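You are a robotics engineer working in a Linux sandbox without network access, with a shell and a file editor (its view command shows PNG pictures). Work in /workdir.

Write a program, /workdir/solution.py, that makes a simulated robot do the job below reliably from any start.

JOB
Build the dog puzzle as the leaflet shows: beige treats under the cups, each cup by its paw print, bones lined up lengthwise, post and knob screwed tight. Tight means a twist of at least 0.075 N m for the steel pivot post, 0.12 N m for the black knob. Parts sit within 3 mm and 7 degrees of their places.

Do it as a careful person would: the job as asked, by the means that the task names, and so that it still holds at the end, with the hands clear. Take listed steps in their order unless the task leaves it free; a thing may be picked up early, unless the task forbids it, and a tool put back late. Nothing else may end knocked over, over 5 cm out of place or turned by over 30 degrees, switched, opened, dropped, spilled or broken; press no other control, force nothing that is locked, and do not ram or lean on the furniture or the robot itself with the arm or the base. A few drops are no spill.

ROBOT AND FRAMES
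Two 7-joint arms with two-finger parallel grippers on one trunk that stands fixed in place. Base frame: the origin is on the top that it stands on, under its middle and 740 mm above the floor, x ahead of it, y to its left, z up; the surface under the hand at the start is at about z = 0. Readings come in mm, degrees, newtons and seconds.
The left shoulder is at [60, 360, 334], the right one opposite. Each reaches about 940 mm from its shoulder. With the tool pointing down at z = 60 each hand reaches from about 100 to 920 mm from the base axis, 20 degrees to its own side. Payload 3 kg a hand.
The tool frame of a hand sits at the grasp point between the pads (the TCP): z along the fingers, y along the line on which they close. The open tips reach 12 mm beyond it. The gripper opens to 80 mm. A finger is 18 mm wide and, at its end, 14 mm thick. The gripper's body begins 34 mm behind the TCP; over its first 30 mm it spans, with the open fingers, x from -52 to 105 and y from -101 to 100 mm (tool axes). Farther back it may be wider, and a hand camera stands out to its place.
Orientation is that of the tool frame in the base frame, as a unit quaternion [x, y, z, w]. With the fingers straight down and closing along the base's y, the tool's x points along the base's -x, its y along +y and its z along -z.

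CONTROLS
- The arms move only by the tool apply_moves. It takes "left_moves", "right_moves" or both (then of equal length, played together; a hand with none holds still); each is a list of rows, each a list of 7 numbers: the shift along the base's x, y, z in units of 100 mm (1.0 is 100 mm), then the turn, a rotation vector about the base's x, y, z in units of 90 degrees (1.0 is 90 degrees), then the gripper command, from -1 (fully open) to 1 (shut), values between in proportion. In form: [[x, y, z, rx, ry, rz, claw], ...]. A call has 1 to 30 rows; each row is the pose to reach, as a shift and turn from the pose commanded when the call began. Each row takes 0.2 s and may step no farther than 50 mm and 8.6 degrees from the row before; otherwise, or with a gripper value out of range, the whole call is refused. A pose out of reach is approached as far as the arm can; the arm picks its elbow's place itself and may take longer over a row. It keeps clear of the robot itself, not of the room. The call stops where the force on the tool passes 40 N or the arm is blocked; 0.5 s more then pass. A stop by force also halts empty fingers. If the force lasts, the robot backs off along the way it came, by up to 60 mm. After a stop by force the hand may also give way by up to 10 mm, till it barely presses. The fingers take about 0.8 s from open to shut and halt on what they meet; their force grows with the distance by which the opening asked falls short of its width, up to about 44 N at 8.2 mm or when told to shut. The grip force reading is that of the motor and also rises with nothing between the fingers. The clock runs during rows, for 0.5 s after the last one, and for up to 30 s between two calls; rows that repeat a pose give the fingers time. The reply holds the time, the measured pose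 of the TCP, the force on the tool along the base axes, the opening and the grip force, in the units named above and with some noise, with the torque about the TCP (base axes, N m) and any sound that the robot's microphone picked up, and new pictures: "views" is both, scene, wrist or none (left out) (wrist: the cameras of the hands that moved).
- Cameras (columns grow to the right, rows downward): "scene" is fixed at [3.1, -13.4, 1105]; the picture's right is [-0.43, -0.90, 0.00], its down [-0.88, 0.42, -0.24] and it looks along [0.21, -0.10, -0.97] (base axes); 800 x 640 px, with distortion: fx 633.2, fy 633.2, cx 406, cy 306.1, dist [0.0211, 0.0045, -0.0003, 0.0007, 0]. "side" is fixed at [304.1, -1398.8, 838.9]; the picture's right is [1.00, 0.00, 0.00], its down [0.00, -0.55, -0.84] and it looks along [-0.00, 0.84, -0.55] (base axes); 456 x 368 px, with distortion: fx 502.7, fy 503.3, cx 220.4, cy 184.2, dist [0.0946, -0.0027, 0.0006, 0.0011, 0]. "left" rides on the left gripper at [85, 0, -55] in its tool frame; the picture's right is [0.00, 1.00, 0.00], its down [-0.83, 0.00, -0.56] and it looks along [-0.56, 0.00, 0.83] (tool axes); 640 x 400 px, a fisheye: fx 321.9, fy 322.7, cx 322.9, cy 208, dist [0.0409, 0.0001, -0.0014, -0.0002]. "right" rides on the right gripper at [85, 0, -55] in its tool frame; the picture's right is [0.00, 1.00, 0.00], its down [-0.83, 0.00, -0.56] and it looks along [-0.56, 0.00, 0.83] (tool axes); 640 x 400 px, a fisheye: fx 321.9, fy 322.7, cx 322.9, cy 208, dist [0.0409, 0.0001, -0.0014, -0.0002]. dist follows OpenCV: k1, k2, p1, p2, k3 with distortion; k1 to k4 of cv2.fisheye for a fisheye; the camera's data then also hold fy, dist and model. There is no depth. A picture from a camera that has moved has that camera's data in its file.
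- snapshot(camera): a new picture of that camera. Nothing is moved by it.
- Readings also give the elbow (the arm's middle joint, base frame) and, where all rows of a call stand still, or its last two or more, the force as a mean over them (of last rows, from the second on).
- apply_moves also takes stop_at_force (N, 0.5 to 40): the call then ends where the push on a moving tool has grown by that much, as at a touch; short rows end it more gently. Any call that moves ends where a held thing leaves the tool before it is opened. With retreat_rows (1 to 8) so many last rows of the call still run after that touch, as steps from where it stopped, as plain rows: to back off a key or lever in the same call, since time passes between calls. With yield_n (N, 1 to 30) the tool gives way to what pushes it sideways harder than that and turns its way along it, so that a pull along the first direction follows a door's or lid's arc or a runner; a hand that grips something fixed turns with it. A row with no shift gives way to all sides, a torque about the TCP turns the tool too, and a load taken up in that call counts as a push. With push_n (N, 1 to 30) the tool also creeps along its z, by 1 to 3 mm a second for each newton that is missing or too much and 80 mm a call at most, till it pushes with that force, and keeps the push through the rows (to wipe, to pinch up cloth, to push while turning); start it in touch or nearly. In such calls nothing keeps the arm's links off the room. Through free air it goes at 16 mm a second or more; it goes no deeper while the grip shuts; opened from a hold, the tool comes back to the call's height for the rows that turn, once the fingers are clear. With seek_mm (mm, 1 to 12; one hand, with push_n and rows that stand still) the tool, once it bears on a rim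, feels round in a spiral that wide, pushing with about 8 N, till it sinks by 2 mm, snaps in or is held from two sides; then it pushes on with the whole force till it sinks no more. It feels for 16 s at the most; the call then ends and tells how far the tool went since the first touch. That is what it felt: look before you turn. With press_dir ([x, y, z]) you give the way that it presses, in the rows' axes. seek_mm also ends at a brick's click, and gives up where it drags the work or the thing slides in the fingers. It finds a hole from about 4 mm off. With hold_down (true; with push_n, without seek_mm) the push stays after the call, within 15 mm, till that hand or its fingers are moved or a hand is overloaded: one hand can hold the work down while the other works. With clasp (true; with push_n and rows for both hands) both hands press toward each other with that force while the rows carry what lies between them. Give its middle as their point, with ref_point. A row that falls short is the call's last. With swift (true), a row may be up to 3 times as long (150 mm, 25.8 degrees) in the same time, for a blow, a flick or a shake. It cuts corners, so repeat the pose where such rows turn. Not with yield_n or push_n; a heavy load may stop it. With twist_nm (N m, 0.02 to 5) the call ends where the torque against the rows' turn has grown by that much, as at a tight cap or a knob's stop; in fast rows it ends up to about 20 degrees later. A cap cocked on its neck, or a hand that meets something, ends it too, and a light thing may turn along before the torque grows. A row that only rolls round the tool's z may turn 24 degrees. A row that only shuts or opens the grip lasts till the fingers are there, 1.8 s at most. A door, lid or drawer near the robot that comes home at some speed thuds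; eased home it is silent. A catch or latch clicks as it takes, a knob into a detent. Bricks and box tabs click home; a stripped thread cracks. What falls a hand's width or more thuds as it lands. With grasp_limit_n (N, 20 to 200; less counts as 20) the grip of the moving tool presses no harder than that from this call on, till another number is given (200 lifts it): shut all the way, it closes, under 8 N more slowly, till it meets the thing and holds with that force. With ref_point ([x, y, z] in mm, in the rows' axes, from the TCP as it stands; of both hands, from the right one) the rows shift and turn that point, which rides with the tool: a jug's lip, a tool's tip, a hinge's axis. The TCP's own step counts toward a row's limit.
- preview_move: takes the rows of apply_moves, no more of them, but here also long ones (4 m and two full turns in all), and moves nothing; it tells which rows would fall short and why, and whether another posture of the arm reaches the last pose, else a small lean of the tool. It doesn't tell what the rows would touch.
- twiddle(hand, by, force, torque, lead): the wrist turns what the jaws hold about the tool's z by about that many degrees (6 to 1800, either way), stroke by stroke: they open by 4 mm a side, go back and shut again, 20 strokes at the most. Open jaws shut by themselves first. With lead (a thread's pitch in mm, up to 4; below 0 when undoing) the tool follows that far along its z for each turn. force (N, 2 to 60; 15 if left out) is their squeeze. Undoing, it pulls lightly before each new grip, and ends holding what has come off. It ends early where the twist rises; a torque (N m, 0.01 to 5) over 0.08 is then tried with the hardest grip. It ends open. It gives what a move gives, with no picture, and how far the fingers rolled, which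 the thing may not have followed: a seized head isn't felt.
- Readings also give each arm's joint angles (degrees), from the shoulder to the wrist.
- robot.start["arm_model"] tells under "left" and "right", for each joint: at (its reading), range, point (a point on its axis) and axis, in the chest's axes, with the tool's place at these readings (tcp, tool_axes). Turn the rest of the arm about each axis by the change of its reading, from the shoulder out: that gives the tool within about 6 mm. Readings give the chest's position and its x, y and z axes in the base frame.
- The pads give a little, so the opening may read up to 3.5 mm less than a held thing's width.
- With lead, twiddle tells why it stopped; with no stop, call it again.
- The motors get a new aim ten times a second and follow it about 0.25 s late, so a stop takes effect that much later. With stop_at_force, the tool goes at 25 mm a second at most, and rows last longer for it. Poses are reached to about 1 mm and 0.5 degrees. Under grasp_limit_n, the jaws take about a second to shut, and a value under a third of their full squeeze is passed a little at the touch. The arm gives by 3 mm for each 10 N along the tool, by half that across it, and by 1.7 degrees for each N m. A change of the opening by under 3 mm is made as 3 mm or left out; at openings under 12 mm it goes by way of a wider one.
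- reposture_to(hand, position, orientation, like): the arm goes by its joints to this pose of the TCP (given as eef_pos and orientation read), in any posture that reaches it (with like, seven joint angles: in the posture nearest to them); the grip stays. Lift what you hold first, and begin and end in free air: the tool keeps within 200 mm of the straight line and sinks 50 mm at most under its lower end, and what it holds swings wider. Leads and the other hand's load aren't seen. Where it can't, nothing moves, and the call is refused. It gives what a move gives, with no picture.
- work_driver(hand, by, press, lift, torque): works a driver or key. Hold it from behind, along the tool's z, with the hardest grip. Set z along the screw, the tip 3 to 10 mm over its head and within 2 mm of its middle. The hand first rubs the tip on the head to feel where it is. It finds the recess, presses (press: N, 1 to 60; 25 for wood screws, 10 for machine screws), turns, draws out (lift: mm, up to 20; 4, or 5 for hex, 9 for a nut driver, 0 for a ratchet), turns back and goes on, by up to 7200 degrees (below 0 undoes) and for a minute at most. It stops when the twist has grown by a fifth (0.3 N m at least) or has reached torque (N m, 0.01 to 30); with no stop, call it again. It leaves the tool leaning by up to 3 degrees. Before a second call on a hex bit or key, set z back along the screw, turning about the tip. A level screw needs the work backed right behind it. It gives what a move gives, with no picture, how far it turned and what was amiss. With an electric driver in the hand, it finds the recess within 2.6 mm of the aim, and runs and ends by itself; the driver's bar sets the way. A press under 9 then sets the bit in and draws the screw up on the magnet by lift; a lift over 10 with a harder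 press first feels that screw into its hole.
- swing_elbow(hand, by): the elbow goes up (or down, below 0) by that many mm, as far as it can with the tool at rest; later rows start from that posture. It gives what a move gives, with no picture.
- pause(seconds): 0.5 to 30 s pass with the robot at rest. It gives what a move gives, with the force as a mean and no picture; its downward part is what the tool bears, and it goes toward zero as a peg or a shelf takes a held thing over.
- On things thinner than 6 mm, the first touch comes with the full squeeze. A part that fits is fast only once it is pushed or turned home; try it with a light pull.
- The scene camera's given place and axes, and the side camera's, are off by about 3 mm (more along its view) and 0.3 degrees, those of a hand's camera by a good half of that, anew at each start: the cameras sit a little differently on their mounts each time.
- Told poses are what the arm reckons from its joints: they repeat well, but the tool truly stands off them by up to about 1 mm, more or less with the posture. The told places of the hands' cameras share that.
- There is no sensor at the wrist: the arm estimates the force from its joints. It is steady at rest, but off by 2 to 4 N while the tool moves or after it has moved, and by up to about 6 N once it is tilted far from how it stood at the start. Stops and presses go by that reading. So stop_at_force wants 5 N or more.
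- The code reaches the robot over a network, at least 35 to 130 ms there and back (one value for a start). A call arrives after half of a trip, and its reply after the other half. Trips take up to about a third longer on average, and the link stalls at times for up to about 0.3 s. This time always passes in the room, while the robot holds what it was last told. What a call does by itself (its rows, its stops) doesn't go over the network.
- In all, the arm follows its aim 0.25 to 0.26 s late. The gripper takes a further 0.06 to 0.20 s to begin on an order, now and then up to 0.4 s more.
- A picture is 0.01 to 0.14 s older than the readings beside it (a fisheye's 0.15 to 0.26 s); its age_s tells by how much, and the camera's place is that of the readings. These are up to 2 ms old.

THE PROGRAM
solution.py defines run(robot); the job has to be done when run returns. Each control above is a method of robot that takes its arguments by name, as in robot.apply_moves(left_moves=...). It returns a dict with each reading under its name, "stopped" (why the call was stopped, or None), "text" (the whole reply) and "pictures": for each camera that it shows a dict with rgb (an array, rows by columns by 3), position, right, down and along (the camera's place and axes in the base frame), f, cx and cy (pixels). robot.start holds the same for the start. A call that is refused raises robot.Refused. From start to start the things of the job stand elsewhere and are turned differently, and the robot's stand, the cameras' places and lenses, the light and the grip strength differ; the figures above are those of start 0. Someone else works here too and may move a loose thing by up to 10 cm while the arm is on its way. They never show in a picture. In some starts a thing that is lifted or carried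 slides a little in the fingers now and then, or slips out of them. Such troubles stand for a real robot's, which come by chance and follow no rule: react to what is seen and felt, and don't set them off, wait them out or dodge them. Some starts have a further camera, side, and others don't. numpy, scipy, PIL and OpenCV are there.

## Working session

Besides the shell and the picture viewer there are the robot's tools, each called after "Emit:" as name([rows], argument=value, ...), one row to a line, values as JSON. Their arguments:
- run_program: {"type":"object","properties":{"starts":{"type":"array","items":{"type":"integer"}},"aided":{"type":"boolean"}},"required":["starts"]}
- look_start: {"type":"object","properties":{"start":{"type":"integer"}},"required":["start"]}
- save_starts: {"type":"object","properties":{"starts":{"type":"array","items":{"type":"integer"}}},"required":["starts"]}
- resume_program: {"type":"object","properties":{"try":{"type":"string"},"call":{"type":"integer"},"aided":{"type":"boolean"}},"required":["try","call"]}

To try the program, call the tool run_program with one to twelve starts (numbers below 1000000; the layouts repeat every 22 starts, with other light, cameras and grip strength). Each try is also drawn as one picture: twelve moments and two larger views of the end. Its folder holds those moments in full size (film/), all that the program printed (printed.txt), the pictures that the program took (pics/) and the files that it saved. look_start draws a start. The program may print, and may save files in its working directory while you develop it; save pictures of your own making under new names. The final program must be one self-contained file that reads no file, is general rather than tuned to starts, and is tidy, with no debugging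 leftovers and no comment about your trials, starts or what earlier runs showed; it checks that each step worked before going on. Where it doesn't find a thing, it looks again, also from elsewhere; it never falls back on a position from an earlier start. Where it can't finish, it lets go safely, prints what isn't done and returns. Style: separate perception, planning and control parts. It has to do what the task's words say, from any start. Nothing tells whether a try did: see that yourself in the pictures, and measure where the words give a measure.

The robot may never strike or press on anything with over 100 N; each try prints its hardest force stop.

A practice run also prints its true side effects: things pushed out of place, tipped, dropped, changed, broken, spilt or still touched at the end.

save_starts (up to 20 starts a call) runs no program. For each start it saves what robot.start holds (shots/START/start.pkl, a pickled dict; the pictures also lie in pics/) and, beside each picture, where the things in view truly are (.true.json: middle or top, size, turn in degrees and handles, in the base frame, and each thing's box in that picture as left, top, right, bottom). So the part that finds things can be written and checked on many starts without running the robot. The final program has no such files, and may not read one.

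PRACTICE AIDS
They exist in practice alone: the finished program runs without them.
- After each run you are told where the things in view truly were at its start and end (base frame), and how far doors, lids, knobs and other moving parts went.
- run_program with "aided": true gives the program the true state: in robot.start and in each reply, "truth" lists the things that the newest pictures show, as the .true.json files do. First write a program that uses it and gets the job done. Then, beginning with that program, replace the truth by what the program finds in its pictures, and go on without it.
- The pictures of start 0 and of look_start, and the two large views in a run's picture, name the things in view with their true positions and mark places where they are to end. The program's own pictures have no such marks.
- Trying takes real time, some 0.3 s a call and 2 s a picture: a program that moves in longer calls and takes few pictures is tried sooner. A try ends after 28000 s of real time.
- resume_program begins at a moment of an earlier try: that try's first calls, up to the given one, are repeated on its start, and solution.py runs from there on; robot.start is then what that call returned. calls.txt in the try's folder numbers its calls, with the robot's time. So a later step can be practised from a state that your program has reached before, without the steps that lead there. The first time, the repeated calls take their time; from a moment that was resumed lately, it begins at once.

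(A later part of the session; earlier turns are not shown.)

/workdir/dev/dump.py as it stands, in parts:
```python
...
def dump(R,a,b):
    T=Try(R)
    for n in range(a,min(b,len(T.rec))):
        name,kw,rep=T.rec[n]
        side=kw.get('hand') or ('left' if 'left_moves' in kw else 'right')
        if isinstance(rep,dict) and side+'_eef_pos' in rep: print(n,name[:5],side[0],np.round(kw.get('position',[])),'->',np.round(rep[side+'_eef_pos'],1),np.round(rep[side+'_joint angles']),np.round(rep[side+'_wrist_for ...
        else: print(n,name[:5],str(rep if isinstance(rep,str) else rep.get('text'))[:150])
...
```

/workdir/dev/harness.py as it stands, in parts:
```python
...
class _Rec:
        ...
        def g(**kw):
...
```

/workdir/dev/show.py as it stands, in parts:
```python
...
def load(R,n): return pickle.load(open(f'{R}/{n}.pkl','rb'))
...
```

Emit:
run_program(starts=[1024,1025,1026,1027,1028,1029,1030,1031,1032,1033,1034,1035])

```text
start 1024: the program ran to its end; ended at 995 s after 399 calls; force stops 0; side effects: none; picture: runs/066_start1024/film.png
truly, at the start (base frame, mm): puzzle board middle [305.0, 190.0, 15.0], turned -90.0 degrees; beige dog treat middle [177.0, 327.0, 8.0], turned -55.0 degrees; red hiding cup middle [348.0, 604.0, 26.0], turned 112.0 degrees; beige dog treat middle [195.0, 508.0, 8.0], turned -141.0 degrees; blue hiding cup middle [231.0, 593.0, 26.0], turned 146.0 degrees; beige dog treat middle [282.0, 460.0, 8.0], turned -82.0 degrees; yellow hiding cup middle [472.0, 282.0, 26.0], turned -12.0 degrees; beige dog treat middle [224.0, 425.0, 8.0], turned -110.0 degrees; green hiding cup middle [473.0, 597.0, 26.0], turned -95.0 degrees; orange treat bone middle [157.0, -70.0, 11.0], turned -21.0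 degrees; brown dog treat middle [416.0, 398.0, 8.0], turned 157.0 degrees; brown dog treat middle [344.0, 521.0, 8.0], turned 135.0 degrees; teal treat bone middle [288.0, -92.0, 11.0], turned -90.0 degrees; brown dog treat middle [581.0, 287.0, 8.0], turned 101.0 degrees; brown dog treat middle [473.0, 397.0, 8.0], turned -77.0 degrees; white cover bone middle [455.0, -164.0, 8.0], turned 81.0 degrees
truly, at the end (base frame, mm): puzzle board middle [307.0, 190.0, 15.0], turned -90.0 degrees; beige dog treat middle [349.0, 68.0, 22.0], turned -68.0 degrees; red hiding cup middle [267.0, 313.0, 49.0], turned 127.0 degrees; beige dog treat middle [351.0, 312.0, 22.0], turned -126.0 degrees; blue hiding cup middle [350.0, 312.0, 49.0], turned 101.0 degrees; beige dog treat middle [265.0, 313.0, 22.0], turned 53.0 degrees; yellow hiding cup middle [265.0, 69.0, 49.0], turned -103.0 degrees; beige dog treat middle [264.0, 68.0, 22.0], turned -49.0 degrees; green hiding cup middle [348.0, 69.0, 49.0], turned -156.0 degrees; orange treat bone middle [307.0, 190.0, 56.0], turned -90.0 degrees; brown dog treat middle [308.0, 242.0, 57.0], turned -174.0 degrees; brown dog treat middle [307.0, 139.0, 77.0], turned 44.0 degrees; teal treat bone middle [307.0, 190.0, 77.0], turned -90.0 degrees; brown dog treat middle [308.0, 139.0, 56.0], turned -168.0 degrees; white cover bone middle [307.0, 190.0, 95.0], turned 90.0 degrees; grey spacer middle [307.0, 190.0, 38.0], turned 155.0 degrees
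the beige treat hangs askew
the beige treat hangs askew

start 1025: the program ran to its end; ended at 909 s after 364 calls; force stops 0; side effects: none; picture: runs/066_start1025/film.png
truly, at the start (base frame, mm): puzzle board middle [322.0, -186.0, 15.0], turned -93.0 degrees; beige dog treat middle [141.0, -50.0, 8.0], turned 20.0 degrees; red hiding cup middle [286.0, 228.0, 26.0], turned 21.0 degrees; beige dog treat middle [135.0, 15.0, 8.0], turned 130.0 degrees; blue hiding cup middle [166.0, 183.0, 26.0], turned 71.0 degrees; beige dog treat middle [299.0, 31.0, 8.0], turned -111.0 degrees; yellow hiding cup middle [566.0, -92.0, 26.0], turned 136.0 degrees; beige dog treat middle [228.0, 27.0, 8.0], turned -43.0 degrees; green hiding cup middle [444.0, 173.0, 26.0], turned 94.0 degrees; orange treat bone middle [199.0, -496.0, 11.0], turned -44.0 degrees; brown dog treat middle [402.0, 43.0, 8.0], turned -117.0 degrees; brown dog treat middle [356.0, 117.0, 8.0], turned -29.0 degrees; teal treat bone middle [326.0, -488.0, 11.0], turned -96.0 degrees; brown dog treat middle [564.0, 12.0, 8.0], turned 146.0 degrees; brown dog treat middle [469.0, 86.0, 8.0], turned -1.0 degrees; white cover bone middle [428.0, -506.0, 8.0], turned 101.0 degrees
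truly, at the end (base frame, mm): puzzle board middle [321.0, -187.0, 15.0], turned -93.0 degrees; beige dog treat middle [273.0, -307.0, 22.0], turned 33.0 degrees; red hiding cup middle [286.0, -62.0, 49.0], turned -42.0 degrees; beige dog treat middle [357.0, -312.0, 22.0], turned -145.0 degrees; blue hiding cup middle [368.0, -68.0, 49.0], turned 26.0 degrees; yellow hiding cup middle [273.0, -306.0, 49.0], turned 88.0 degrees; beige dog treat middle [371.0, -67.0, 22.0], turned -62.0 degrees; green hiding cup middle [357.0, -311.0, 49.0], turned 120.0 degrees; orange treat bone middle [321.0, -187.0, 56.0], turned 87.0 degrees; brown dog treat middle [325.0, -136.0, 56.0], turned -121.0 degrees; brown dog treat middle [325.0, -136.0, 77.0], turned -92.0 degrees; teal treat bone middle [321.0, -187.0, 77.0], turned 87.0 degrees; brown dog treat middle [318.0, -237.0, 57.0], turned 83.0 degrees; brown dog treat middle [317.0, -238.0, 78.0], turned -64.0 degrees; white cover bone middle [320.0, -186.0, 95.0], turned 87.0 degrees; grey spacer middle [321.0, -187.0, 38.0], turned 68.0 degrees
the orange bone isn't between the fingers

start 1026: the program ran to its end; ended at 915 s after 381 calls; force stops 0; side effects: none; picture: runs/066_start1026/film.png
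truly, at the start (base frame, mm): puzzle board middle [321.0, -222.0, 15.0], turned -87.0 degrees; beige dog treat middle [128.0, -30.0, 8.0], turned 141.0 degrees; red hiding cup middle [386.0, 220.0, 26.0], turned 109.0 degrees; beige dog treat middle [201.0, 8.0, 8.0], turned -27.0 degrees; blue hiding cup middle [163.0, 113.0, 26.0], turned 33.0 degrees; beige dog treat middle [169.0, -85.0, 8.0], turned -173.0 degrees; yellow hiding cup middle [498.0, -168.0, 26.0], turned 177.0 degrees; beige dog treat middle [260.0, 4.0, 8.0], turned 14.0 degrees; green hiding cup middle [504.0, 37.0, 26.0], turned 149.0 degrees; orange treat bone middle [151.0, -487.0, 11.0], turned 130.0 degrees; brown dog treat middle [471.0, -101.0, 8.0], turned -86.0 degrees; brown dog treat middle [398.0, 12.0, 8.0], turned 78.0 degrees; teal treat bone middle [298.0, -499.0, 11.0], turned -118.0 degrees; brown dog treat middle [570.0, -153.0, 8.0], turned 37.0 degrees; brown dog treat middle [492.0, 144.0, 8.0], turned -13.0 degrees; white cover bone middle [463.0, -462.0, 8.0], turned -5.0 degrees
truly, at the end (base frame, mm): puzzle board middle [321.0, -222.0, 15.0], turned -87.0 degrees; beige dog treat middle [287.0, -346.0, 22.0], turned -171.0 degrees; red hiding cup middle [273.0, -104.0, 49.0], turned 67.0 degrees; beige dog treat middle [371.0, -342.0, 22.0], turned -53.0 degrees; blue hiding cup middle [357.0, -98.0, 49.0], turned 24.0 degrees; beige dog treat middle [274.0, -102.0, 22.0], turned -170.0 degrees; yellow hiding cup middle [285.0, -347.0, 49.0], turned 135.0 degrees; beige dog treat middle [357.0, -98.0, 22.0], turned 3.0 degrees; green hiding cup middle [369.0, -342.0, 49.0], turned 167.0 degrees; orange treat bone middle [321.0, -222.0, 56.0], turned 93.0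 degrees; brown dog treat middle [319.0, -171.0, 56.0], turned -127.0 degrees; brown dog treat middle [319.0, -172.0, 77.0], turned 81.0 degrees; teal treat bone middle [322.0, -222.0, 76.0], turned 94.0 degrees; brown dog treat middle [325.0, -272.0, 57.0], turned 94.0 degrees; brown dog treat middle [324.0, -273.0, 78.0], turned -10.0 degrees; white cover bone middle [322.0, -222.0, 94.0], turned 93.0 degrees
the part slipped out of the fingers

start 1027: the program ran to its end; ended at 919 s after 374 calls; force stops 0; side effects: none; picture: runs/066_start1027/film.png
truly, at the start (base frame, mm): puzzle board middle [324.0, -133.0, 15.0], turned -88.0 degrees; beige dog treat middle [215.0, 103.0, 8.0], turned -142.0 degrees; red hiding cup middle [287.0, 329.0, 26.0], turned -4.0 degrees; beige dog treat middle [141.0, 82.0, 8.0], turned 154.0 degrees; blue hiding cup middle [99.0, 170.0, 26.0], turned -82.0 degrees; beige dog treat middle [283.0, 93.0, 8.0], turned -12.0 degrees; yellow hiding cup middle [516.0, 22.0, 26.0], turned 86.0 degrees; beige dog treat middle [201.0, 185.0, 8.0], turned -96.0 degrees; green hiding cup middle [392.0, 311.0, 26.0], turned -26.0 degrees; orange treat bone middle [207.0, -499.0, 11.0], turned -97.0 degrees; brown dog treat middle [458.0, 43.0, 8.0], turned 157.0 degrees; brown dog treat middle [253.0, 213.0, 8.0], turned -84.0 degrees; teal treat bone middle [311.0, -410.0, 11.0], turned -100.0 degrees; brown dog treat middle [435.0, 119.0, 8.0], turned -92.0 degrees; brown dog treat middle [437.0, 166.0, 8.0], turned -123.0 degrees; white cover bone middle [433.0, -399.0, 8.0], turned -80.0 degrees
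truly, at the end (base frame, mm): puzzle board middle [324.0, -133.0, 15.0], turned -88.0 degrees; beige dog treat middle [362.0, -9.0, 22.0], turned 175.0 degrees; red hiding cup middle [279.0, -11.0, 49.0], turned -48.0 degrees; beige dog treat middle [285.0, -257.0, 22.0], turned -144.0 degrees; blue hiding cup middle [363.0, -9.0, 49.0], turned -111.0 degrees; beige dog treat middle [278.0, -12.0, 22.0], turned -11.0 degrees; yellow hiding cup middle [284.0, -256.0, 49.0], turned 87.0 degrees; beige dog treat middle [370.0, -254.0, 22.0], turned -125.0 degrees; green hiding cup middle [370.0, -253.0, 49.0], turned -178.0 degrees; orange treat bone middle [324.0, -133.0, 56.0], turned -89.0 degrees; brown dog treat middle [324.0, -82.0, 56.0], turned 143.0 degrees; brown dog treat middle [326.0, -183.0, 78.0], turned -156.0 degrees; teal treat bone middle [324.0, -132.0, 77.0], turned -88.0 degrees; brown dog treat middle [325.0, -184.0, 57.0], turned -91.0 degrees; brown dog treat middle [322.0, -82.0, 77.0], turned -135.0 degrees; white cover bone middle [325.0, -132.0, 95.0], turned 91.0 degrees
the green cup isn't between the fingers

start 1028: the program ran to its end; ended at 985 s after 374 calls; force stops 0; side effects: none; picture: runs/066_start1028/film.png
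truly, at the start (base frame, mm): puzzle board middle [264.0, -210.0, 15.0], turned 73.0 degrees; beige dog treat middle [173.0, 53.0, 8.0], turned 105.0 degrees; red hiding cup middle [294.0, 252.0, 26.0], turned 28.0 degrees; beige dog treat middle [140.0, 101.0, 8.0], turned 69.0 degrees; blue hiding cup middle [87.0, 175.0, 26.0], turned 76.0 degrees; beige dog treat middle [231.0, 4.0, 8.0], turned 82.0 degrees; yellow hiding cup middle [454.0, -152.0, 26.0], turned 105.0 degrees; beige dog treat middle [250.0, 94.0, 8.0], turned -45.0 degrees; green hiding cup middle [416.0, 285.0, 26.0], turned 81.0 degrees; orange treat bone middle [122.0, -500.0, 11.0], turned -118.0 degrees; brown dog treat middle [321.0, 15.0, 8.0], turned -96.0 degrees; brown dog treat middle [344.0, 81.0, 8.0], turned -111.0 degrees; teal treat bone middle [281.0, -491.0, 11.0], turned -100.0 degrees; brown dog treat middle [473.0, 30.0, 8.0], turned -113.0 degrees; brown dog treat middle [462.0, 110.0, 8.0], turned 137.0 degrees; white cover bone middle [386.0, -560.0, 8.0], turned -88.0 degrees
truly, at the end (base frame, mm): puzzle board middle [260.0, -209.0, 15.0], turned 72.0 degrees; beige dog treat middle [183.0, -313.0, 22.0], turned 106.0 degrees; red hiding cup middle [263.0, -339.0, 49.0], turned 86.0 degrees; beige dog treat middle [259.0, -80.0, 22.0], turned 110.0 degrees; blue hiding cup middle [182.0, -312.0, 49.0], turned 169.0 degrees; beige dog treat middle [264.0, -337.0, 22.0], turned 109.0 degrees; yellow hiding cup middle [338.0, -107.0, 49.0], turned 88.0 degrees; beige dog treat middle [338.0, -105.0, 22.0], turned -63.0 degrees; green hiding cup middle [258.0, -80.0, 49.0], turned 3.0 degrees; orange treat bone middle [261.0, -209.0, 56.0], turned 72.0 degrees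; brown dog treat middle [245.0, -256.0, 56.0], turned -160.0 degrees; brown dog treat middle [277.0, -161.0, 57.0], turned 158.0 degrees; teal treat bone middle [261.0, -209.0, 77.0], turned 72.0 degrees; brown dog treat middle [245.0, -257.0, 77.0], turned -176.0 degrees; brown dog treat middle [276.0, -161.0, 78.0], turned 73.0 degrees; white cover bone middle [261.0, -209.0, 95.0], turned 72.0 degrees

start 1029: the program ran to its end; ended at 923 s after 372 calls; force stops 0; side effects: none; picture: runs/066_start1029/film.png
truly, at the start (base frame, mm): puzzle board middle [294.0, -219.0, 15.0], turned -96.0 degrees; beige dog treat middle [135.0, -3.0, 8.0], turned -83.0 degrees; red hiding cup middle [337.0, 265.0, 26.0], turned 0.0 degrees; beige dog treat middle [124.0, 43.0, 8.0], turned -115.0 degrees; blue hiding cup middle [239.0, 144.0, 26.0], turned 99.0 degrees; beige dog treat middle [401.0, 17.0, 8.0], turned -55.0 degrees; yellow hiding cup middle [506.0, -229.0, 26.0], turned -27.0 degrees; beige dog treat middle [349.0, -16.0, 8.0], turned -59.0 degrees; green hiding cup middle [564.0, 131.0, 26.0], turned 156.0 degrees; orange treat bone middle [197.0, -493.0, 11.0], turned -68.0 degrees; brown dog treat middle [228.0, 2.0, 8.0], turned -14.0 degrees; brown dog treat middle [479.0, 46.0, 8.0], turned -179.0 degrees; teal treat bone middle [324.0, -584.0, 11.0], turned 114.0 degrees; brown dog treat middle [632.0, -23.0, 8.0], turned -93.0 degrees; brown dog treat middle [543.0, 47.0, 8.0], turned 106.0 degrees; white cover bone middle [431.0, -511.0, 8.0], turned -95.0 degrees
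truly, at the end (base frame, mm): puzzle board middle [293.0, -218.0, 15.0], turned -96.0 degrees; red hiding cup middle [263.0, -92.0, 49.0], turned -54.0 degrees; blue hiding cup middle [347.0, -101.0, 49.0], turned 63.0 degrees; beige dog treat middle [348.0, -102.0, 22.0], turned -61.0 degrees; yellow hiding cup middle [240.0, -335.0, 49.0], turned -78.0 degrees; beige dog treat middle [262.0, -92.0, 22.0], turned -65.0 degrees; green hiding cup middle [322.0, -344.0, 49.0], turned 61.0 degrees; orange treat bone middle [293.0, -218.0, 56.0], turned 84.0 degrees; brown dog treat middle [288.0, -267.0, 56.0], turned -118.0 degrees; teal treat bone middle [292.0, -218.0, 76.0], turned -96.0 degrees; brown dog treat middle [286.0, -267.0, 77.0], turned -99.0 degrees; brown dog treat middle [297.0, -167.0, 78.0], turned 99.0 degrees; white cover bone middle [293.0, -218.0, 94.0], turned 84.0 degrees; grey spacer middle [293.0, -217.0, 38.0], turned 97.0 degrees; brass collar middle [292.0, -218.0, 109.0], turned 143.0 degrees; steel pivot post middle [293.0, -218.0, 73.0], turned -53.0 degrees
the right arm was stopped: stopped (right hand): the held thing left the tool; the commanded pose is now the measured one

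start 1030: the program ran to its end; ended at 884 s after 346 calls; force stops 0; side effects: none; picture: runs/066_start1030/film.png
truly, at the start (base frame, mm): puzzle board middle [277.0, 81.0, 15.0], turned -78.0 degrees; beige dog treat middle [121.0, 185.0, 8.0], turned 136.0 degrees; red hiding cup middle [379.0, 491.0, 26.0], turned -176.0 degrees; beige dog treat middle [200.0, 409.0, 8.0], turned 171.0 degrees; blue hiding cup middle [252.0, 494.0, 26.0], turned -157.0 degrees; beige dog treat middle [290.0, 333.0, 8.0], turned -123.0 degrees; yellow hiding cup middle [513.0, 252.0, 26.0], turned -83.0 degrees; beige dog treat middle [352.0, 302.0, 8.0], turned -102.0 degrees; green hiding cup middle [547.0, 463.0, 26.0], turned 83.0 degrees; orange treat bone middle [178.0, -170.0, 11.0], turned -25.0 degrees; brown dog treat middle [401.0, 291.0, 8.0], turned 164.0 degrees; brown dog treat middle [242.0, 362.0, 8.0], turned -78.0 degrees; teal treat bone middle [344.0, -198.0, 11.0], turned -87.0 degrees; brown dog treat middle [406.0, 420.0, 8.0], turned -30.0 degrees; brown dog treat middle [311.0, 385.0, 8.0], turned -96.0 degrees; white cover bone middle [424.0, -190.0, 8.0], turned -94.0 degrees
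truly, at the end (base frame, mm): puzzle board middle [276.0, 81.0, 15.0], turned -78.0 degrees; beige dog treat middle [262.0, -47.0, 22.0], turned 165.0 degrees; red hiding cup middle [209.0, 191.0, 49.0], turned 166.0 degrees; beige dog treat middle [343.0, -29.0, 22.0], turned -155.0 degrees; blue hiding cup middle [291.0, 209.0, 49.0], turned -175.0 degrees; beige dog treat middle [291.0, 209.0, 22.0], turned -110.0 degrees; yellow hiding cup middle [261.0, -48.0, 49.0], turned -103.0 degrees; beige dog treat middle [210.0, 192.0, 22.0], turned -59.0 degrees; green hiding cup middle [343.0, -30.0, 49.0], turned 80.0 degrees; orange treat bone middle [276.0, 81.0, 56.0], turned -77.0 degrees; brown dog treat middle [265.0, 131.0, 56.0], turned -169.0 degrees; brown dog treat middle [287.0, 32.0, 78.0], turned -95.0 degrees; teal treat bone middle [276.0, 80.0, 77.0], turned -79.0 degrees; brown dog treat middle [266.0, 129.0, 77.0], turned -168.0 degrees; brown dog treat middle [286.0, 31.0, 57.0], turned -32.0 degrees; white cover bone middle [276.0, 80.0, 95.0], turned -78.0 degrees

start 1031: the program ran to its end; ended at 913 s after 370 calls; force stops 0; side effects: none; picture: runs/066_start1031/film.png
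truly, at the start (base frame, mm): puzzle board middle [286.0, -190.0, 15.0], turned -95.0 degrees; beige dog treat middle [125.0, -104.0, 8.0], turned -68.0 degrees; red hiding cup middle [330.0, 240.0, 26.0], turned 13.0 degrees; beige dog treat middle [198.0, 89.0, 8.0], turned 87.0 degrees; blue hiding cup middle [168.0, 206.0, 26.0], turned -98.0 degrees; beige dog treat middle [266.0, 26.0, 8.0], turned -100.0 degrees; yellow hiding cup middle [490.0, -173.0, 26.0], turned -154.0 degrees; beige dog treat middle [249.0, 141.0, 8.0], turned 169.0 degrees; green hiding cup middle [555.0, 184.0, 26.0], turned 54.0 degrees; orange treat bone middle [200.0, -478.0, 11.0], turned -129.0 degrees; brown dog treat middle [408.0, 36.0, 8.0], turned -98.0 degrees; brown dog treat middle [395.0, 103.0, 8.0], turned -91.0 degrees; teal treat bone middle [309.0, -500.0, 11.0], turned -91.0 degrees; brown dog treat middle [600.0, -122.0, 8.0], turned -147.0 degrees; brown dog treat middle [490.0, 18.0, 8.0], turned 114.0 degrees; white cover bone middle [444.0, -571.0, 8.0], turned 58.0 degrees
truly, at the end (base frame, mm): puzzle board middle [286.0, -189.0, 15.0], turned -95.0 degrees; beige dog treat middle [234.0, -307.0, 22.0], turned -56.0 degrees; red hiding cup middle [254.0, -64.0, 49.0], turned 68.0 degrees; beige dog treat middle [338.0, -71.0, 22.0], turned 38.0 degrees; blue hiding cup middle [338.0, -71.0, 49.0], turned -103.0 degrees; beige dog treat middle [252.0, -63.0, 22.0], turned -119.0 degrees; yellow hiding cup middle [235.0, -308.0, 49.0], turned 140.0 degrees; beige dog treat middle [318.0, -314.0, 22.0], turned -104.0 degrees; green hiding cup middle [317.0, -315.0, 49.0], turned 49.0 degrees; orange treat bone middle [285.0, -189.0, 56.0], turned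 -95.0 degrees; brown dog treat middle [289.0, -139.0, 57.0], turned -163.0 degrees; teal treat bone middle [286.0, -189.0, 76.0], turned 85.0 degrees; brown dog treat middle [282.0, -240.0, 77.0], turned -153.0 degrees; brown dog treat middle [281.0, -238.0, 56.0], turned 170.0 degrees; white cover bone middle [286.0, -190.0, 94.0], turned 85.0 degrees; grey spacer middle [285.0, -189.0, 38.0], turned 151.0 degrees

start 1032: the program ran to its end; ended at 867 s after 354 calls; force stops 0; side effects: none; picture: runs/066_start1032/film.png
truly, at the start (base frame, mm): puzzle board middle [323.0, -21.0, 15.0], turned -92.0 degrees; beige dog treat middle [202.0, 205.0, 8.0], turned -115.0 degrees; red hiding cup middle [460.0, 469.0, 26.0], turned 16.0 degrees; beige dog treat middle [114.0, 224.0, 8.0], turned -20.0 degrees; blue hiding cup middle [348.0, 353.0, 26.0], turned 153.0 degrees; beige dog treat middle [282.0, 220.0, 8.0], turned -72.0 degrees; yellow hiding cup middle [458.0, 149.0, 26.0], turned -77.0 degrees; beige dog treat middle [178.0, 298.0, 8.0], turned -95.0 degrees; green hiding cup middle [566.0, 267.0, 26.0], turned 1.0 degrees; orange treat bone middle [179.0, -256.0, 11.0], turned 164.0 degrees; brown dog treat middle [385.0, 174.0, 8.0], turned 78.0 degrees; brown dog treat middle [340.0, 254.0, 8.0], turned 90.0 degrees; teal treat bone middle [310.0, -305.0, 11.0], turned -83.0 degrees; brown dog treat middle [572.0, 195.0, 8.0], turned -35.0 degrees; brown dog treat middle [435.0, 290.0, 8.0], turned -65.0 degrees; white cover bone middle [412.0, -300.0, 8.0], turned -110.0 degrees
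truly, at the end (base frame, mm): puzzle board middle [322.0, -20.0, 15.0], turned -92.0 degrees; beige dog treat middle [368.0, 99.0, 22.0], turned -133.0 degrees; red hiding cup middle [285.0, 104.0, 49.0], turned -62.0 degrees; blue hiding cup middle [369.0, 100.0, 49.0], turned 90.0 degrees; beige dog treat middle [286.0, 104.0, 22.0], turned -59.0 degrees; yellow hiding cup middle [275.0, -141.0, 49.0], turned -155.0 degrees; green hiding cup middle [359.0, -145.0, 49.0], turned -1.0 degrees; orange treat bone middle [322.0, -21.0, 56.0], turned -92.0 degrees; brown dog treat middle [324.0, 30.0, 56.0], turned -59.0 degrees; brown dog treat middle [321.0, -71.0, 57.0], turned -167.0 degrees; teal treat bone middle [322.0, -21.0, 77.0], turned -92.0 degrees; brown dog treat middle [321.0, -71.0, 78.0], turned -113.0 degrees; brown dog treat middle [324.0, 30.0, 77.0], turned -142.0 degrees; white cover bone middle [323.0, -20.0, 95.0], turned -92.0 degrees; grey spacer middle [322.0, -20.0, 38.0], turned -166.0 degrees; brass collar middle [323.0, -20.0, 110.0], turned 16.0 degrees

start 1033: the program ran to its end; ended at 983 s after 398 calls; force stops 0; side effects: none; picture: runs/066_start1033/film.png
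truly, at the start (base frame, mm): puzzle board middle [303.0, -211.0, 15.0], turned -100.0 degrees; beige dog treat middle [121.0, -50.0, 8.0], turned -70.0 degrees; red hiding cup middle [362.0, 225.0, 26.0], turned 112.0 degrees; beige dog treat middle [243.0, 52.0, 8.0], turned -114.0 degrees; blue hiding cup middle [278.0, 200.0, 26.0], turned 109.0 degrees; beige dog treat middle [370.0, -6.0, 8.0], turned -98.0 degrees; yellow hiding cup middle [568.0, -120.0, 26.0], turned -97.0 degrees; beige dog treat middle [222.0, 98.0, 8.0], turned -82.0 degrees; green hiding cup middle [554.0, 146.0, 26.0], turned -76.0 degrees; orange treat bone middle [132.0, -530.0, 11.0], turned 5.0 degrees; brown dog treat middle [439.0, 15.0, 8.0], turned -114.0 degrees; brown dog treat middle [315.0, 121.0, 8.0], turned 168.0 degrees; teal treat bone middle [276.0, -510.0, 11.0], turned -108.0 degrees; brown dog treat middle [567.0, 30.0, 8.0], turned -27.0 degrees; brown dog treat middle [424.0, 104.0, 8.0], turned 52.0 degrees; white cover bone middle [447.0, -526.0, 8.0], turned -1.0 degrees
truly, at the end (base frame, mm): puzzle board middle [298.0, -261.0, 15.0], turned -100.0 degrees; red hiding cup middle [276.0, -134.0, 49.0], turned 118.0 degrees; beige dog treat middle [360.0, -148.0, 22.0], turned -80.0 degrees; blue hiding cup middle [360.0, -147.0, 49.0], turned 114.0 degrees; beige dog treat middle [277.0, -133.0, 22.0], turned -123.0 degrees; yellow hiding cup middle [236.0, -374.0, 49.0], turned 179.0 degrees; beige dog treat middle [319.0, -388.0, 22.0], turned 29.0 degrees; green hiding cup middle [319.0, -388.0, 49.0], turned -56.0 degrees; orange treat bone middle [298.0, -261.0, 56.0], turned 80.0 degrees; brown dog treat middle [307.0, -211.0, 56.0], turned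 -170.0 degrees; brown dog treat middle [288.0, -310.0, 57.0], turned 158.0 degrees; teal treat bone middle [298.0, -261.0, 77.0], turned 81.0 degrees; brown dog treat middle [289.0, -311.0, 78.0], turned -96.0 degrees; brown dog treat middle [306.0, -211.0, 77.0], turned 57.0 degrees; white cover bone middle [298.0, -261.0, 95.0], turned 81.0 degrees; grey spacer middle [297.0, -260.0, 38.0], turned 79.0 degrees
the board isn't where it was

start 1034: the program ran to its end; ended at 928 s after 378 calls; force stops 0; side effects: none; picture: runs/066_start1034/film.png
truly, at the start (base frame, mm): puzzle board middle [318.0, -225.0, 15.0], turned -89.0 degrees; beige dog treat middle [156.0, -66.0, 8.0], turned 114.0 degrees; red hiding cup middle [368.0, 162.0, 26.0], turned 21.0 degrees; beige dog treat middle [112.0, 7.0, 8.0], turned -60.0 degrees; blue hiding cup middle [220.0, 182.0, 26.0], turned -44.0 degrees; beige dog treat middle [353.0, -1.0, 8.0], turned -104.0 degrees; yellow hiding cup middle [507.0, -106.0, 26.0], turned 54.0 degrees; beige dog treat middle [346.0, 66.0, 8.0], turned -170.0 degrees; green hiding cup middle [637.0, 49.0, 26.0], turned -67.0 degrees; orange treat bone middle [112.0, -528.0, 11.0], turned 80.0 degrees; brown dog treat middle [240.0, -15.0, 8.0], turned 23.0 degrees; brown dog treat middle [261.0, 65.0, 8.0], turned -113.0 degrees; teal treat bone middle [301.0, -509.0, 11.0], turned -54.0 degrees; brown dog treat middle [522.0, -11.0, 8.0], turned -147.0 degrees; brown dog treat middle [572.0, -52.0, 8.0], turned -173.0 degrees; white cover bone middle [414.0, -480.0, 8.0], turned -90.0 degrees
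truly, at the end (base frame, mm): puzzle board middle [317.0, -225.0, 15.0], turned -89.0 degrees; beige dog treat middle [272.0, -104.0, 22.0], turned 117.0 degrees; red hiding cup middle [273.0, -104.0, 49.0], turned -38.0 degrees; beige dog treat middle [278.0, -348.0, 22.0], turned -30.0 degrees; blue hiding cup middle [356.0, -102.0, 49.0], turned -101.0 degrees; beige dog treat middle [357.0, -102.0, 22.0], turned -107.0 degrees; yellow hiding cup middle [278.0, -349.0, 49.0], turned 40.0 degrees; beige dog treat middle [361.0, -346.0, 22.0], turned -110.0 degrees; green hiding cup middle [361.0, -346.0, 49.0], turned -140.0 degrees; orange treat bone middle [318.0, -224.0, 56.0], turned -88.0 degrees; brown dog treat middle [317.0, -174.0, 56.0], turned -94.0 degrees; brown dog treat middle [316.0, -174.0, 77.0], turned 172.0 degrees; teal treat bone middle [317.0, -225.0, 77.0], turned 91.0 degrees; brown dog treat middle [319.0, -274.0, 57.0], turned -102.0 degrees; white cover bone middle [317.0, -225.0, 95.0], turned 92.0 degrees; grey spacer middle [317.0, -225.0, 38.0], turned -63.0 degrees

start 1035: the program ran to its end; ended at 938 s after 376 calls; force stops 0; side effects: none; picture: runs/066_start1035/film.png
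truly, at the start (base frame, mm): puzzle board middle [279.0, -220.0, 15.0], turned -95.0 degrees; beige dog treat middle [160.0, 55.0, 8.0], turned 12.0 degrees; red hiding cup middle [317.0, 238.0, 26.0], turned -97.0 degrees; beige dog treat middle [166.0, 4.0, 8.0], turned 159.0 degrees; blue hiding cup middle [125.0, 117.0, 26.0], turned -77.0 degrees; beige dog treat middle [264.0, -12.0, 8.0], turned -146.0 degrees; yellow hiding cup middle [479.0, -77.0, 26.0], turned -14.0 degrees; beige dog treat middle [255.0, 98.0, 8.0], turned -68.0 degrees; green hiding cup middle [626.0, 59.0, 26.0], turned 128.0 degrees; orange treat bone middle [150.0, -521.0, 11.0], turned 31.0 degrees; brown dog treat middle [358.0, 42.0, 8.0], turned -84.0 degrees; brown dog treat middle [377.0, 143.0, 8.0], turned 88.0 degrees; teal treat bone middle [338.0, -493.0, 11.0], turned -98.0 degrees; brown dog treat middle [470.0, 5.0, 8.0], turned -148.0 degrees; brown dog treat middle [500.0, 74.0, 8.0], turned 145.0 degrees; white cover bone middle [448.0, -507.0, 8.0], turned -68.0 degrees
truly, at the end (base frame, mm): puzzle board middle [280.0, -221.0, 15.0], turned -95.0 degrees; beige dog treat middle [227.0, -339.0, 22.0], turned 52.0 degrees; red hiding cup middle [249.0, -96.0, 49.0], turned -42.0 degrees; beige dog treat middle [334.0, -104.0, 22.0], turned 154.0 degrees; blue hiding cup middle [332.0, -103.0, 49.0], turned -158.0 degrees; beige dog treat middle [248.0, -96.0, 22.0], turned -150.0 degrees; yellow hiding cup middle [227.0, -339.0, 49.0], turned -78.0 degrees; beige dog treat middle [310.0, -345.0, 22.0], turned 3.0 degrees; green hiding cup middle [311.0, -346.0, 49.0], turned 48.0 degrees; orange treat bone middle [280.0, -221.0, 56.0], turned -95.0 degrees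; brown dog treat middle [283.0, -170.0, 56.0], turned -135.0 degrees; brown dog treat middle [284.0, -171.0, 77.0], turned 67.0 degrees; teal treat bone middle [280.0, -221.0, 77.0], turned 85.0 degrees; brown dog treat middle [275.0, -270.0, 57.0], turned -78.0 degrees; brown dog treat middle [275.0, -272.0, 78.0], turned 80.0 degrees; white cover bone middle [281.0, -221.0, 95.0], turned -95.0 degrees
```

```bash
cd /workdir; ls runs/066_start1024 runs/066_start1024/film | tr '\n' ' '; ls dev; grep -B6 -A5 "PRINT" runs/066_start1024/log.txt | cut -c1-170 | head -50; python3 - <<'EOF'
import pickle,glob
f=sorted(glob.glob('runs/05[0-3]_start*/rec.pkl'))[-1]; r=pickle.load(open(f,'rb')); print(f)
for n,k,rep in r[::-1]:
    if isinstance(rep,dict) and rep.get('truth'): print(rep['truth'][:2]); break
EOF
```

```text
runs/066_start1024: calls.txt check.pkl film film.png log.txt pics printed.txt rec.pkl solution.py  runs/066_start1024/film: 00_0s.png 01_39s.png 02_80s.png 03_119s.png 04_151s.png 05_216s.png 06_269s.png 07_376s.png 08_510s.png 09_712s.png 10_872s.png 11_995s.png acc.py
base.py
bias.py
calls.py
cam.py
cast.py
colours.py
drift.py
dump.py
e1.py
e10.py
e11.py
e12.py
e13.py
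e2.py
e3.py
e4.py
e5.py
e6.py
e7.py
e8.py
e9.py
ed.py
events.py
harness.py
jolt.py
jolt2.py
lc2.py
lint.py
localcast.py
meas.py
off.py
pics.py
plot.py
refus.py
replay.py
scen_end.py
scen_look.py
scen_tight.py
scen_topple.py
scen_wall.py
scen_wall2.py
sheet.py
short.sh
show.py
sum.py
t_board.py
t_close.py
t_drop.py
t_moved.py
t_plan.py
t_see.py
t_wall.py
tints.py
v_see.py
why.py
#99 t219 plan beige treat [189.0 274.4 0.0] right 19.01 165.00 Grip(width=25, pitch=8, offset=0.0, side=0.0, skew=0.0, tip=0.0, wall=False) [40.2 45.0 40.4 103.8 -28.9 43
#101 t225 seen [189.2 271.0 0.0] 0.42 3.41 False
#103 t230 bottom [189.9 270.8 1.1] 0.77 0.39 [2.9 0.3 15.8]
#104 t232 grip 22.30 16.50
#108 t237 held [-6.5 -1.2 -3.1] [0.1 11.1 -0.0] 0.71 0.76 22.40
#108 t237 base board [-1.1 -0.5 -0.1] -0.07 0.88 0.82
#108 t237 PRINT the beige treat hangs askew
#112 t243 held [-0.2 -0.2 -0.3] [0.0 -0.3 0.0] 0.69 0.76 22.50
#112 t243 base board [0.1 0.1 -0.1] 0.00 0.90 0.82
#112 t243 PRINT the beige treat hangs askew
#116 t250 held [4.7 -0.1 3.3] [-0.1 -10.6 0.0] 0.87 0.72 22.50
#118 t255 lower True -0.06 [1.1 0.1 -0.1] [-0.3 -0.4 1.9]
#121 t259 plan beige treat [190.6 271.3 0.0] right 14.39 165.00 Grip(width=25, pitch=8, offset=0.0, side=0.0, skew=0.0, tip=0.0, wall=False) [39.7 44.7 40.4 104.5 -28.8 4
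#123 t263 seen [190.6 271.4 0.0] 0.54 0.12 False
#125 t268 bottom [191.2 271.2 1.0] 0.79 0.30 [2.6 0.3 15.9]
runs/053_start342/rec.pkl
[{'name': 'puzzle board', 'centre': [307.0, 190.0, 15.0], 'size': [324.0, 164.0, 30.0], 'yaw': -91.0, 'tilt': 0, 'foot_top_z': [0.0, 30.0]}, {'name': 'beige dog treat', 'centre': [347.0, 67.0, 22.0], 'size': [25.0, 25.0, 15.0], 'yaw': -68.0, 'tilt': 0, 'foot_top_z': [14.0, 29.0]}]
```

```bash
cd /workdir && cat > dev/endpos.py <<'EOF'
"""True offsets of the fitted parts at the end of aided runs (truth is rounded to 1 mm)."""
import pickle,glob,sys,numpy as np,collections
R=collections.defaultdict(list)
for f in sorted(glob.glob('runs/0[3-5]*_start*/rec.pkl')):
    r=pickle.load(open(f,'rb'))
    tr=[rep['truth'] for n,k,rep in r if isinstance(rep,dict) and rep.get('truth')]
    if not tr: continue
    T=max(tr[-6:],key=len); g=lambda w:[t for t in T if w in t['name']]
    if not g('white') or g('white')[0]['centre'][2]<90 or len(g('cup'))<4 or not g('board'): continue
    z=lambda t:complex(*t['centre'][:2]); b=g('board')[0]
    cups=np.array([z(t) for t in g('cup')]); u=np.exp(1j*np.radians(b['yaw']))
    wells=np.array([complex(x,y) for x in(-122,122) for y in(-42,42)])
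    near=lambda p,c:c[np.argmin(abs(c-p))]
    w=np.array([near((c-z(b))/u,wells) for c in cups]); u=((cups-cups.mean())*w.conj()).sum(); u/=abs(u); c0=(cups.mean()*2+z(b))/3
    for t in g('cup'): p=(z(t)-c0)/u; R['cup'].append((abs(p-near(p,wells)),f))
    for t in g('beige'): p=(z(t)-c0)/u; R['beige'].append((abs(p-near(p,wells)),f))
    for t in g('bone'): R['bone'].append((abs(z(t)-c0),f)); R['bone yaw'].append((abs((t['yaw']-np.degrees(np.angle(u))+90)%180-90),f))
    for t in g('brown'):
        bone=g('orange' if t['centre'][2]<65 else 'teal')
        if bone:
            p=(z(t)-(z(bone[0])+c0)/2)/np.exp(1j*np.radians(bone[0]['yaw'])); R['brown in bone'].append((abs(p-near(p,np.array([-51,51]))),f))
            p=(z(t)-c0)/u; R['brown on board'].append((abs(p-near(p,np.array([-51,51]))),f))
for k,v in R.items():
    d=np.array([x for x,_ in v]); print(k,len(d),'median %.1f p90 %.1f p99 %.1f max %.1f'%(*np.percentile(d,[50,90,99]),d.max()),'>2.5:',(d>2.5).sum(),'>3:',(d>3).sum(),[f.split('/')[1] for x,f in v if x>3][:8])
EOF
python3 dev/endpos.py
```

```text
cup 300 median 0.5 p90 1.0 p99 20.3 max 156.5 >2.5: 7 >3: 6 ['030_start124', '030_start124', '031_start133', '031_start133', '031_start133', '031_start133']
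beige 299 median 0.8 p90 1.7 p99 88.4 max 222.8 >2.5: 14 >3: 11 ['030_start124', '030_start124', '030_start124', '031_start133', '031_start133', '031_start133', '031_start133', '038_start182']
bone 225 median 0.7 p90 1.3 p99 36.9 max 49.0 >2.5: 4 >3: 3 ['031_start133', '031_start133', '031_start133']
bone yaw 225 median 0.3 p90 0.8 p99 10.5 max 13.7 >2.5: 6 >3: 5 ['030_start125', '031_start133', '031_start133', '031_start133', '051_start337']
brown in bone 300 median 1.0 p90 2.1 p99 22.8 max 25.2 >2.5: 12 >3: 6 ['030_start126', '031_start133', '031_start133', '031_start133', '031_start133', '046_start316']
brown on board 300 median 1.1 p90 2.3 p99 38.2 max 57.5 >2.5: 24 >3: 13 ['030_start111', '030_start124', '030_start124', '030_start125', '030_start126', '031_start133', '031_start133', '031_start133']
```

```bash
cd /workdir && cat > dev/endpos2.py <<'EOF'
"""Aided runs: each treat's true offset from its seat, split along/across the pads, with the pitch of the hand."""
import pickle,glob,sys,re,numpy as np,collections
from scipy.spatial.transform import Rotation as Ro
rows=[]
z=lambda t:complex(*t['centre'][:2])
for f in sorted(glob.glob('runs/0[3-9]*_start*/rec.pkl')):
    r=pickle.load(open(f,'rb'))
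    for l in open(f.replace('rec.pkl','log.txt')):
        m=re.match(r'#(\d+) t\d+ rest (beige|brown) treat \[(\S+) (\S+) (\S+)\]',l)
        if not m: continue
        n=int(m[1]); 
        if n>=len(r) or not isinstance(r[n][2],dict): continue
        kw,rep=r[n][1],r[n][2]; side='left' if 'left_moves' in kw else 'right'
        if side+'_eef_pos' not in rep: continue
        Rm=Ro.from_quat(rep[side+'_orientation']).as_matrix(); y=complex(*Rm[:2,1]); y/=abs(y); pitch=np.degrees(np.arctan2(-Rm[2,0],-Rm[2,2]))
        seen=complex(float(m[3]),float(m[4])); true=np.nan
        T=rep.get('truth') or []; p=complex(*rep[side+'_eef_pos'][:2])
        tr=[t for t in T if m[2] in t['name'] and abs(z(t)-p)<20]
        if tr:
            t=max(tr,key=lambda t:t['centre'][2]); base=[b for b in T if ('board' if m[2]=='beige' else 'orange' if t['centre'][2]<65 else 'teal') in b['name']]
            if base:
                u=np.exp(1j*np.radians(base[0]['yaw'])); S=z(base[0])+u*np.array([complex(a,b) for a in(-122,122) for b in(-42,42)] if m[2]=='beige' else [-51,51])
                true=z(t)-S[np.argmin(abs(S-z(t)))]
        rows.append((m[2],pitch,seen/y,true/y,f.split('/')[1],n))
pickle.dump(rows,open('tmp/rest.pkl','wb'))
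for k in ('beige','brown'):
    R=[r for r in rows if r[0]==k]; s=np.array([r[2] for r in R]); t=np.array([r[3] for r in R]); ok=~np.isnan(t); P=np.array([r[1] for r in R])
    print(k,len(R),ok.sum(),'seen pct',np.percentile(abs(s),[50,90,97,99,100]).round(1),'true pct',np.percentile(abs(t[ok]),[50,90,97,99,100]).round(1),'seen-true rms',np.sqrt(np.mean(abs(s-t)[ok]**2)).round(2))
    for lo,hi in((-60,-20),(-20,-4),(-4,4),(4,20),(20,60)):
        m=(P>lo)&(P<=hi)
        if (m&ok).sum()>2: print('  pitch',lo,hi,m.sum(),'seen mean',s[m].mean().round(2),'sd',s[m].real.std().round(2),s[m].imag.std().round(2),'| true mean',t[m&ok].mean().round(2),'sd',t[m&ok].real.std().round(2),t[m&ok].imag.std().round(2))
    print('  true>2.8:',[(r[4],r[5],round(r[1]),np.round(r[2],1),np.round(r[3],1)) for r in R if abs(r[3])>2.8][:12])
EOF
python3 dev/endpos2.py | sed 's/np.complex128//g'
```

```text
beige 457 313 seen pct [1.2 2.2 2.6 2.9 3. ] true pct [0.9 1.8 2.1 2.3 3.6] seen-true rms 1.45
  pitch -60 -20 62 seen mean (-0.12+0.86j) sd 0.48 0.55 | true mean (0.01-0.16j) sd 0.72 0.75
  pitch -20 -4 55 seen mean (-0.01+0.68j) sd 0.4 0.77 | true mean (-0.05+0.07j) sd 0.66 0.75
  pitch -4 4 203 seen mean (-0.03+1.07j) sd 0.46 0.81 | true mean (0.01-0.01j) sd 0.8 0.97
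  pitch 4 20 91 seen mean (-0.04+1.46j) sd 0.45 0.81 | true mean (-0.1+0.13j) sd 0.6 0.77
  pitch 20 60 46 seen mean (0.17+1.34j) sd 0.49 0.72 | true mean (0.12-0.09j) sd 0.75 0.91
  true>2.8: [('030_start126', 52, 25, (1.2-0.1j), (1.2-3.4j))]
brown 436 296 seen pct [1.6 2.8 3.1 3.3 3.6] true pct [1.  1.7 2.1 2.5 2.7] seen-true rms 1.52
  pitch -60 -20 31 seen mean (0.09+0.84j) sd 0.55 0.93 | true mean (-0.09-0j) sd 0.66 0.8
  pitch -20 -4 48 seen mean (-0.11+0.65j) sd 0.41 0.78 | true mean (-0.26-0.28j) sd 0.76 0.76
  pitch -4 4 329 seen mean (-0.08+1.57j) sd 0.51 0.9 | true mean (-0.05+0.4j) sd 0.66 0.78
  pitch 4 20 28 seen mean (0.09+1.85j) sd 0.62 0.87 | true mean (-0.01+0.13j) sd 0.8 0.7
  true>2.8: []
```

```bash
cd /workdir && cat > dev/endpos3.py <<'EOF'
"""Aided runs: the treats' true offsets over time (mean over all readings in a step, which averages the rounding somewhat)."""
import pickle,glob,sys,re,numpy as np,collections
z=lambda t:complex(*t['centre'][:2])
S=collections.defaultdict(list); big=[]
for f in sorted(glob.glob('runs/0[3-9]*_start*/rec.pkl')):
    r=pickle.load(open(f,'rb')); log=open(f.replace('rec.pkl','log.txt')).read()
    steps=[(int(a),int(b)) for a,b in re.findall(r'#(\d+) t\d+ STEP (\d+)',log)]
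    if len(steps)<19: continue
    D=collections.defaultdict(list)
    for n,(nm,kw,rep) in enumerate(r):
        T=(rep.get('truth') if isinstance(rep,dict) else None) or []
        st=max([s for c,s in steps if c<n],default=-1)
        for t in T:
            if 'treat' not in t['name'] or 'bone' in t['name'] or t['centre'][2]<20 or t['tilt']>5: continue
            h=t['centre'][2]; k='beige' if 'beige' in t['name'] else 'low' if h<65 else 'high'
            if abs(h-dict(beige=22,low=56.5,high=77.5)[k])>1.6: continue
            base=[b for b in T if dict(beige='board',low='orange',high='teal')[k] in b['name']]
            if not base: continue
            u=np.exp(1j*np.radians(base[0]['yaw'])); C=np.array([complex(a,b) for a in(-122,122) for b in(-42,42)] if k=='beige' else [-51,51]); p=(z(t)-z(base[0]))/u; j=np.argmin(abs(C-p))
            if abs(p-C[j])<6: D[k,j,st].append(p-C[j])
    for (k,j,st),v in D.items():
        S[k,st].append(abs(np.mean(v)))
        if st==18 and abs(np.mean(v))>2.7: big.append((f.split('/')[1],k,[(s,round(float(abs(np.mean(D[k,j,s]))),1)) for s in range(19) if (k,j,s) in D][::1 if k!='beige' else 3]))
for (k,st),v in sorted(S.items()):
    if st in (3,7,8,9,10,12,13,15,16,17,18): print(k,st,len(v),np.percentile(v,[50,90,97,99,100]).round(1))
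for b in big: print(*b)
EOF
python3 dev/endpos3.py
```

```text
beige 3 288 [0.9 1.8 2.1 2.3 3.6]
beige 7 288 [0.9 1.8 2.2 2.3 3.6]
beige 8 287 [0.9 1.8 2.1 2.3 3.2]
beige 9 287 [0.9 1.8 2.2 2.5 3.2]
beige 10 287 [0.9 1.8 2.2 2.6 3.2]
beige 12 287 [1.  1.8 2.2 2.7 3.3]
beige 13 287 [1.  1.8 2.2 2.7 3.3]
beige 15 287 [0.9 1.8 2.2 2.7 3.3]
beige 16 287 [0.9 1.8 2.2 2.7 3.3]
beige 17 287 [0.9 1.8 2.2 2.7 3.3]
beige 18 287 [0.9 1.8 2.2 2.7 3.3]
high 15 146 [0.9 1.6 2.2 2.6 2.7]
high 16 146 [0.9 1.5 2.4 2.6 2.8]
high 17 146 [0.9 1.5 2.4 2.6 2.8]
high 18 146 [0.8 1.5 2.1 2.5 2.6]
low 12 146 [1.  1.7 2.  2.2 2.3]
low 13 146 [1.  1.7 2.1 2.1 2.3]
low 15 146 [1.  2.2 2.4 3.  3.3]
low 16 146 [1.  2.1 2.4 3.  3.3]
low 17 146 [1.  2.1 2.6 3.  3.3]
low 18 146 [1.  2.1 2.5 2.9 3. ]
030_start124 beige [(3, 1.5), (6, 1.5), (9, 1.5), (12, 3.3), (15, 3.3), (18, 3.3)]
030_start124 low [(12, 1.0), (13, 1.3), (14, 2.9), (15, 2.9), (16, 2.9), (17, 2.9), (18, 2.9)]
030_start125 beige [(0, 1.3), (3, 1.3), (6, 1.3), (9, 3.2), (12, 3.2), (15, 3.2), (18, 2.9)]
030_start126 low [(11, 1.2), (12, 1.2), (13, 1.3), (14, 2.0), (15, 2.0), (16, 2.0), (17, 2.2), (18, 2.9)]
051_start339 low [(11, 1.5), (12, 1.5), (13, 1.7), (14, 3.0), (15, 3.0), (16, 3.0), (17, 3.0), (18, 3.0)]
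```

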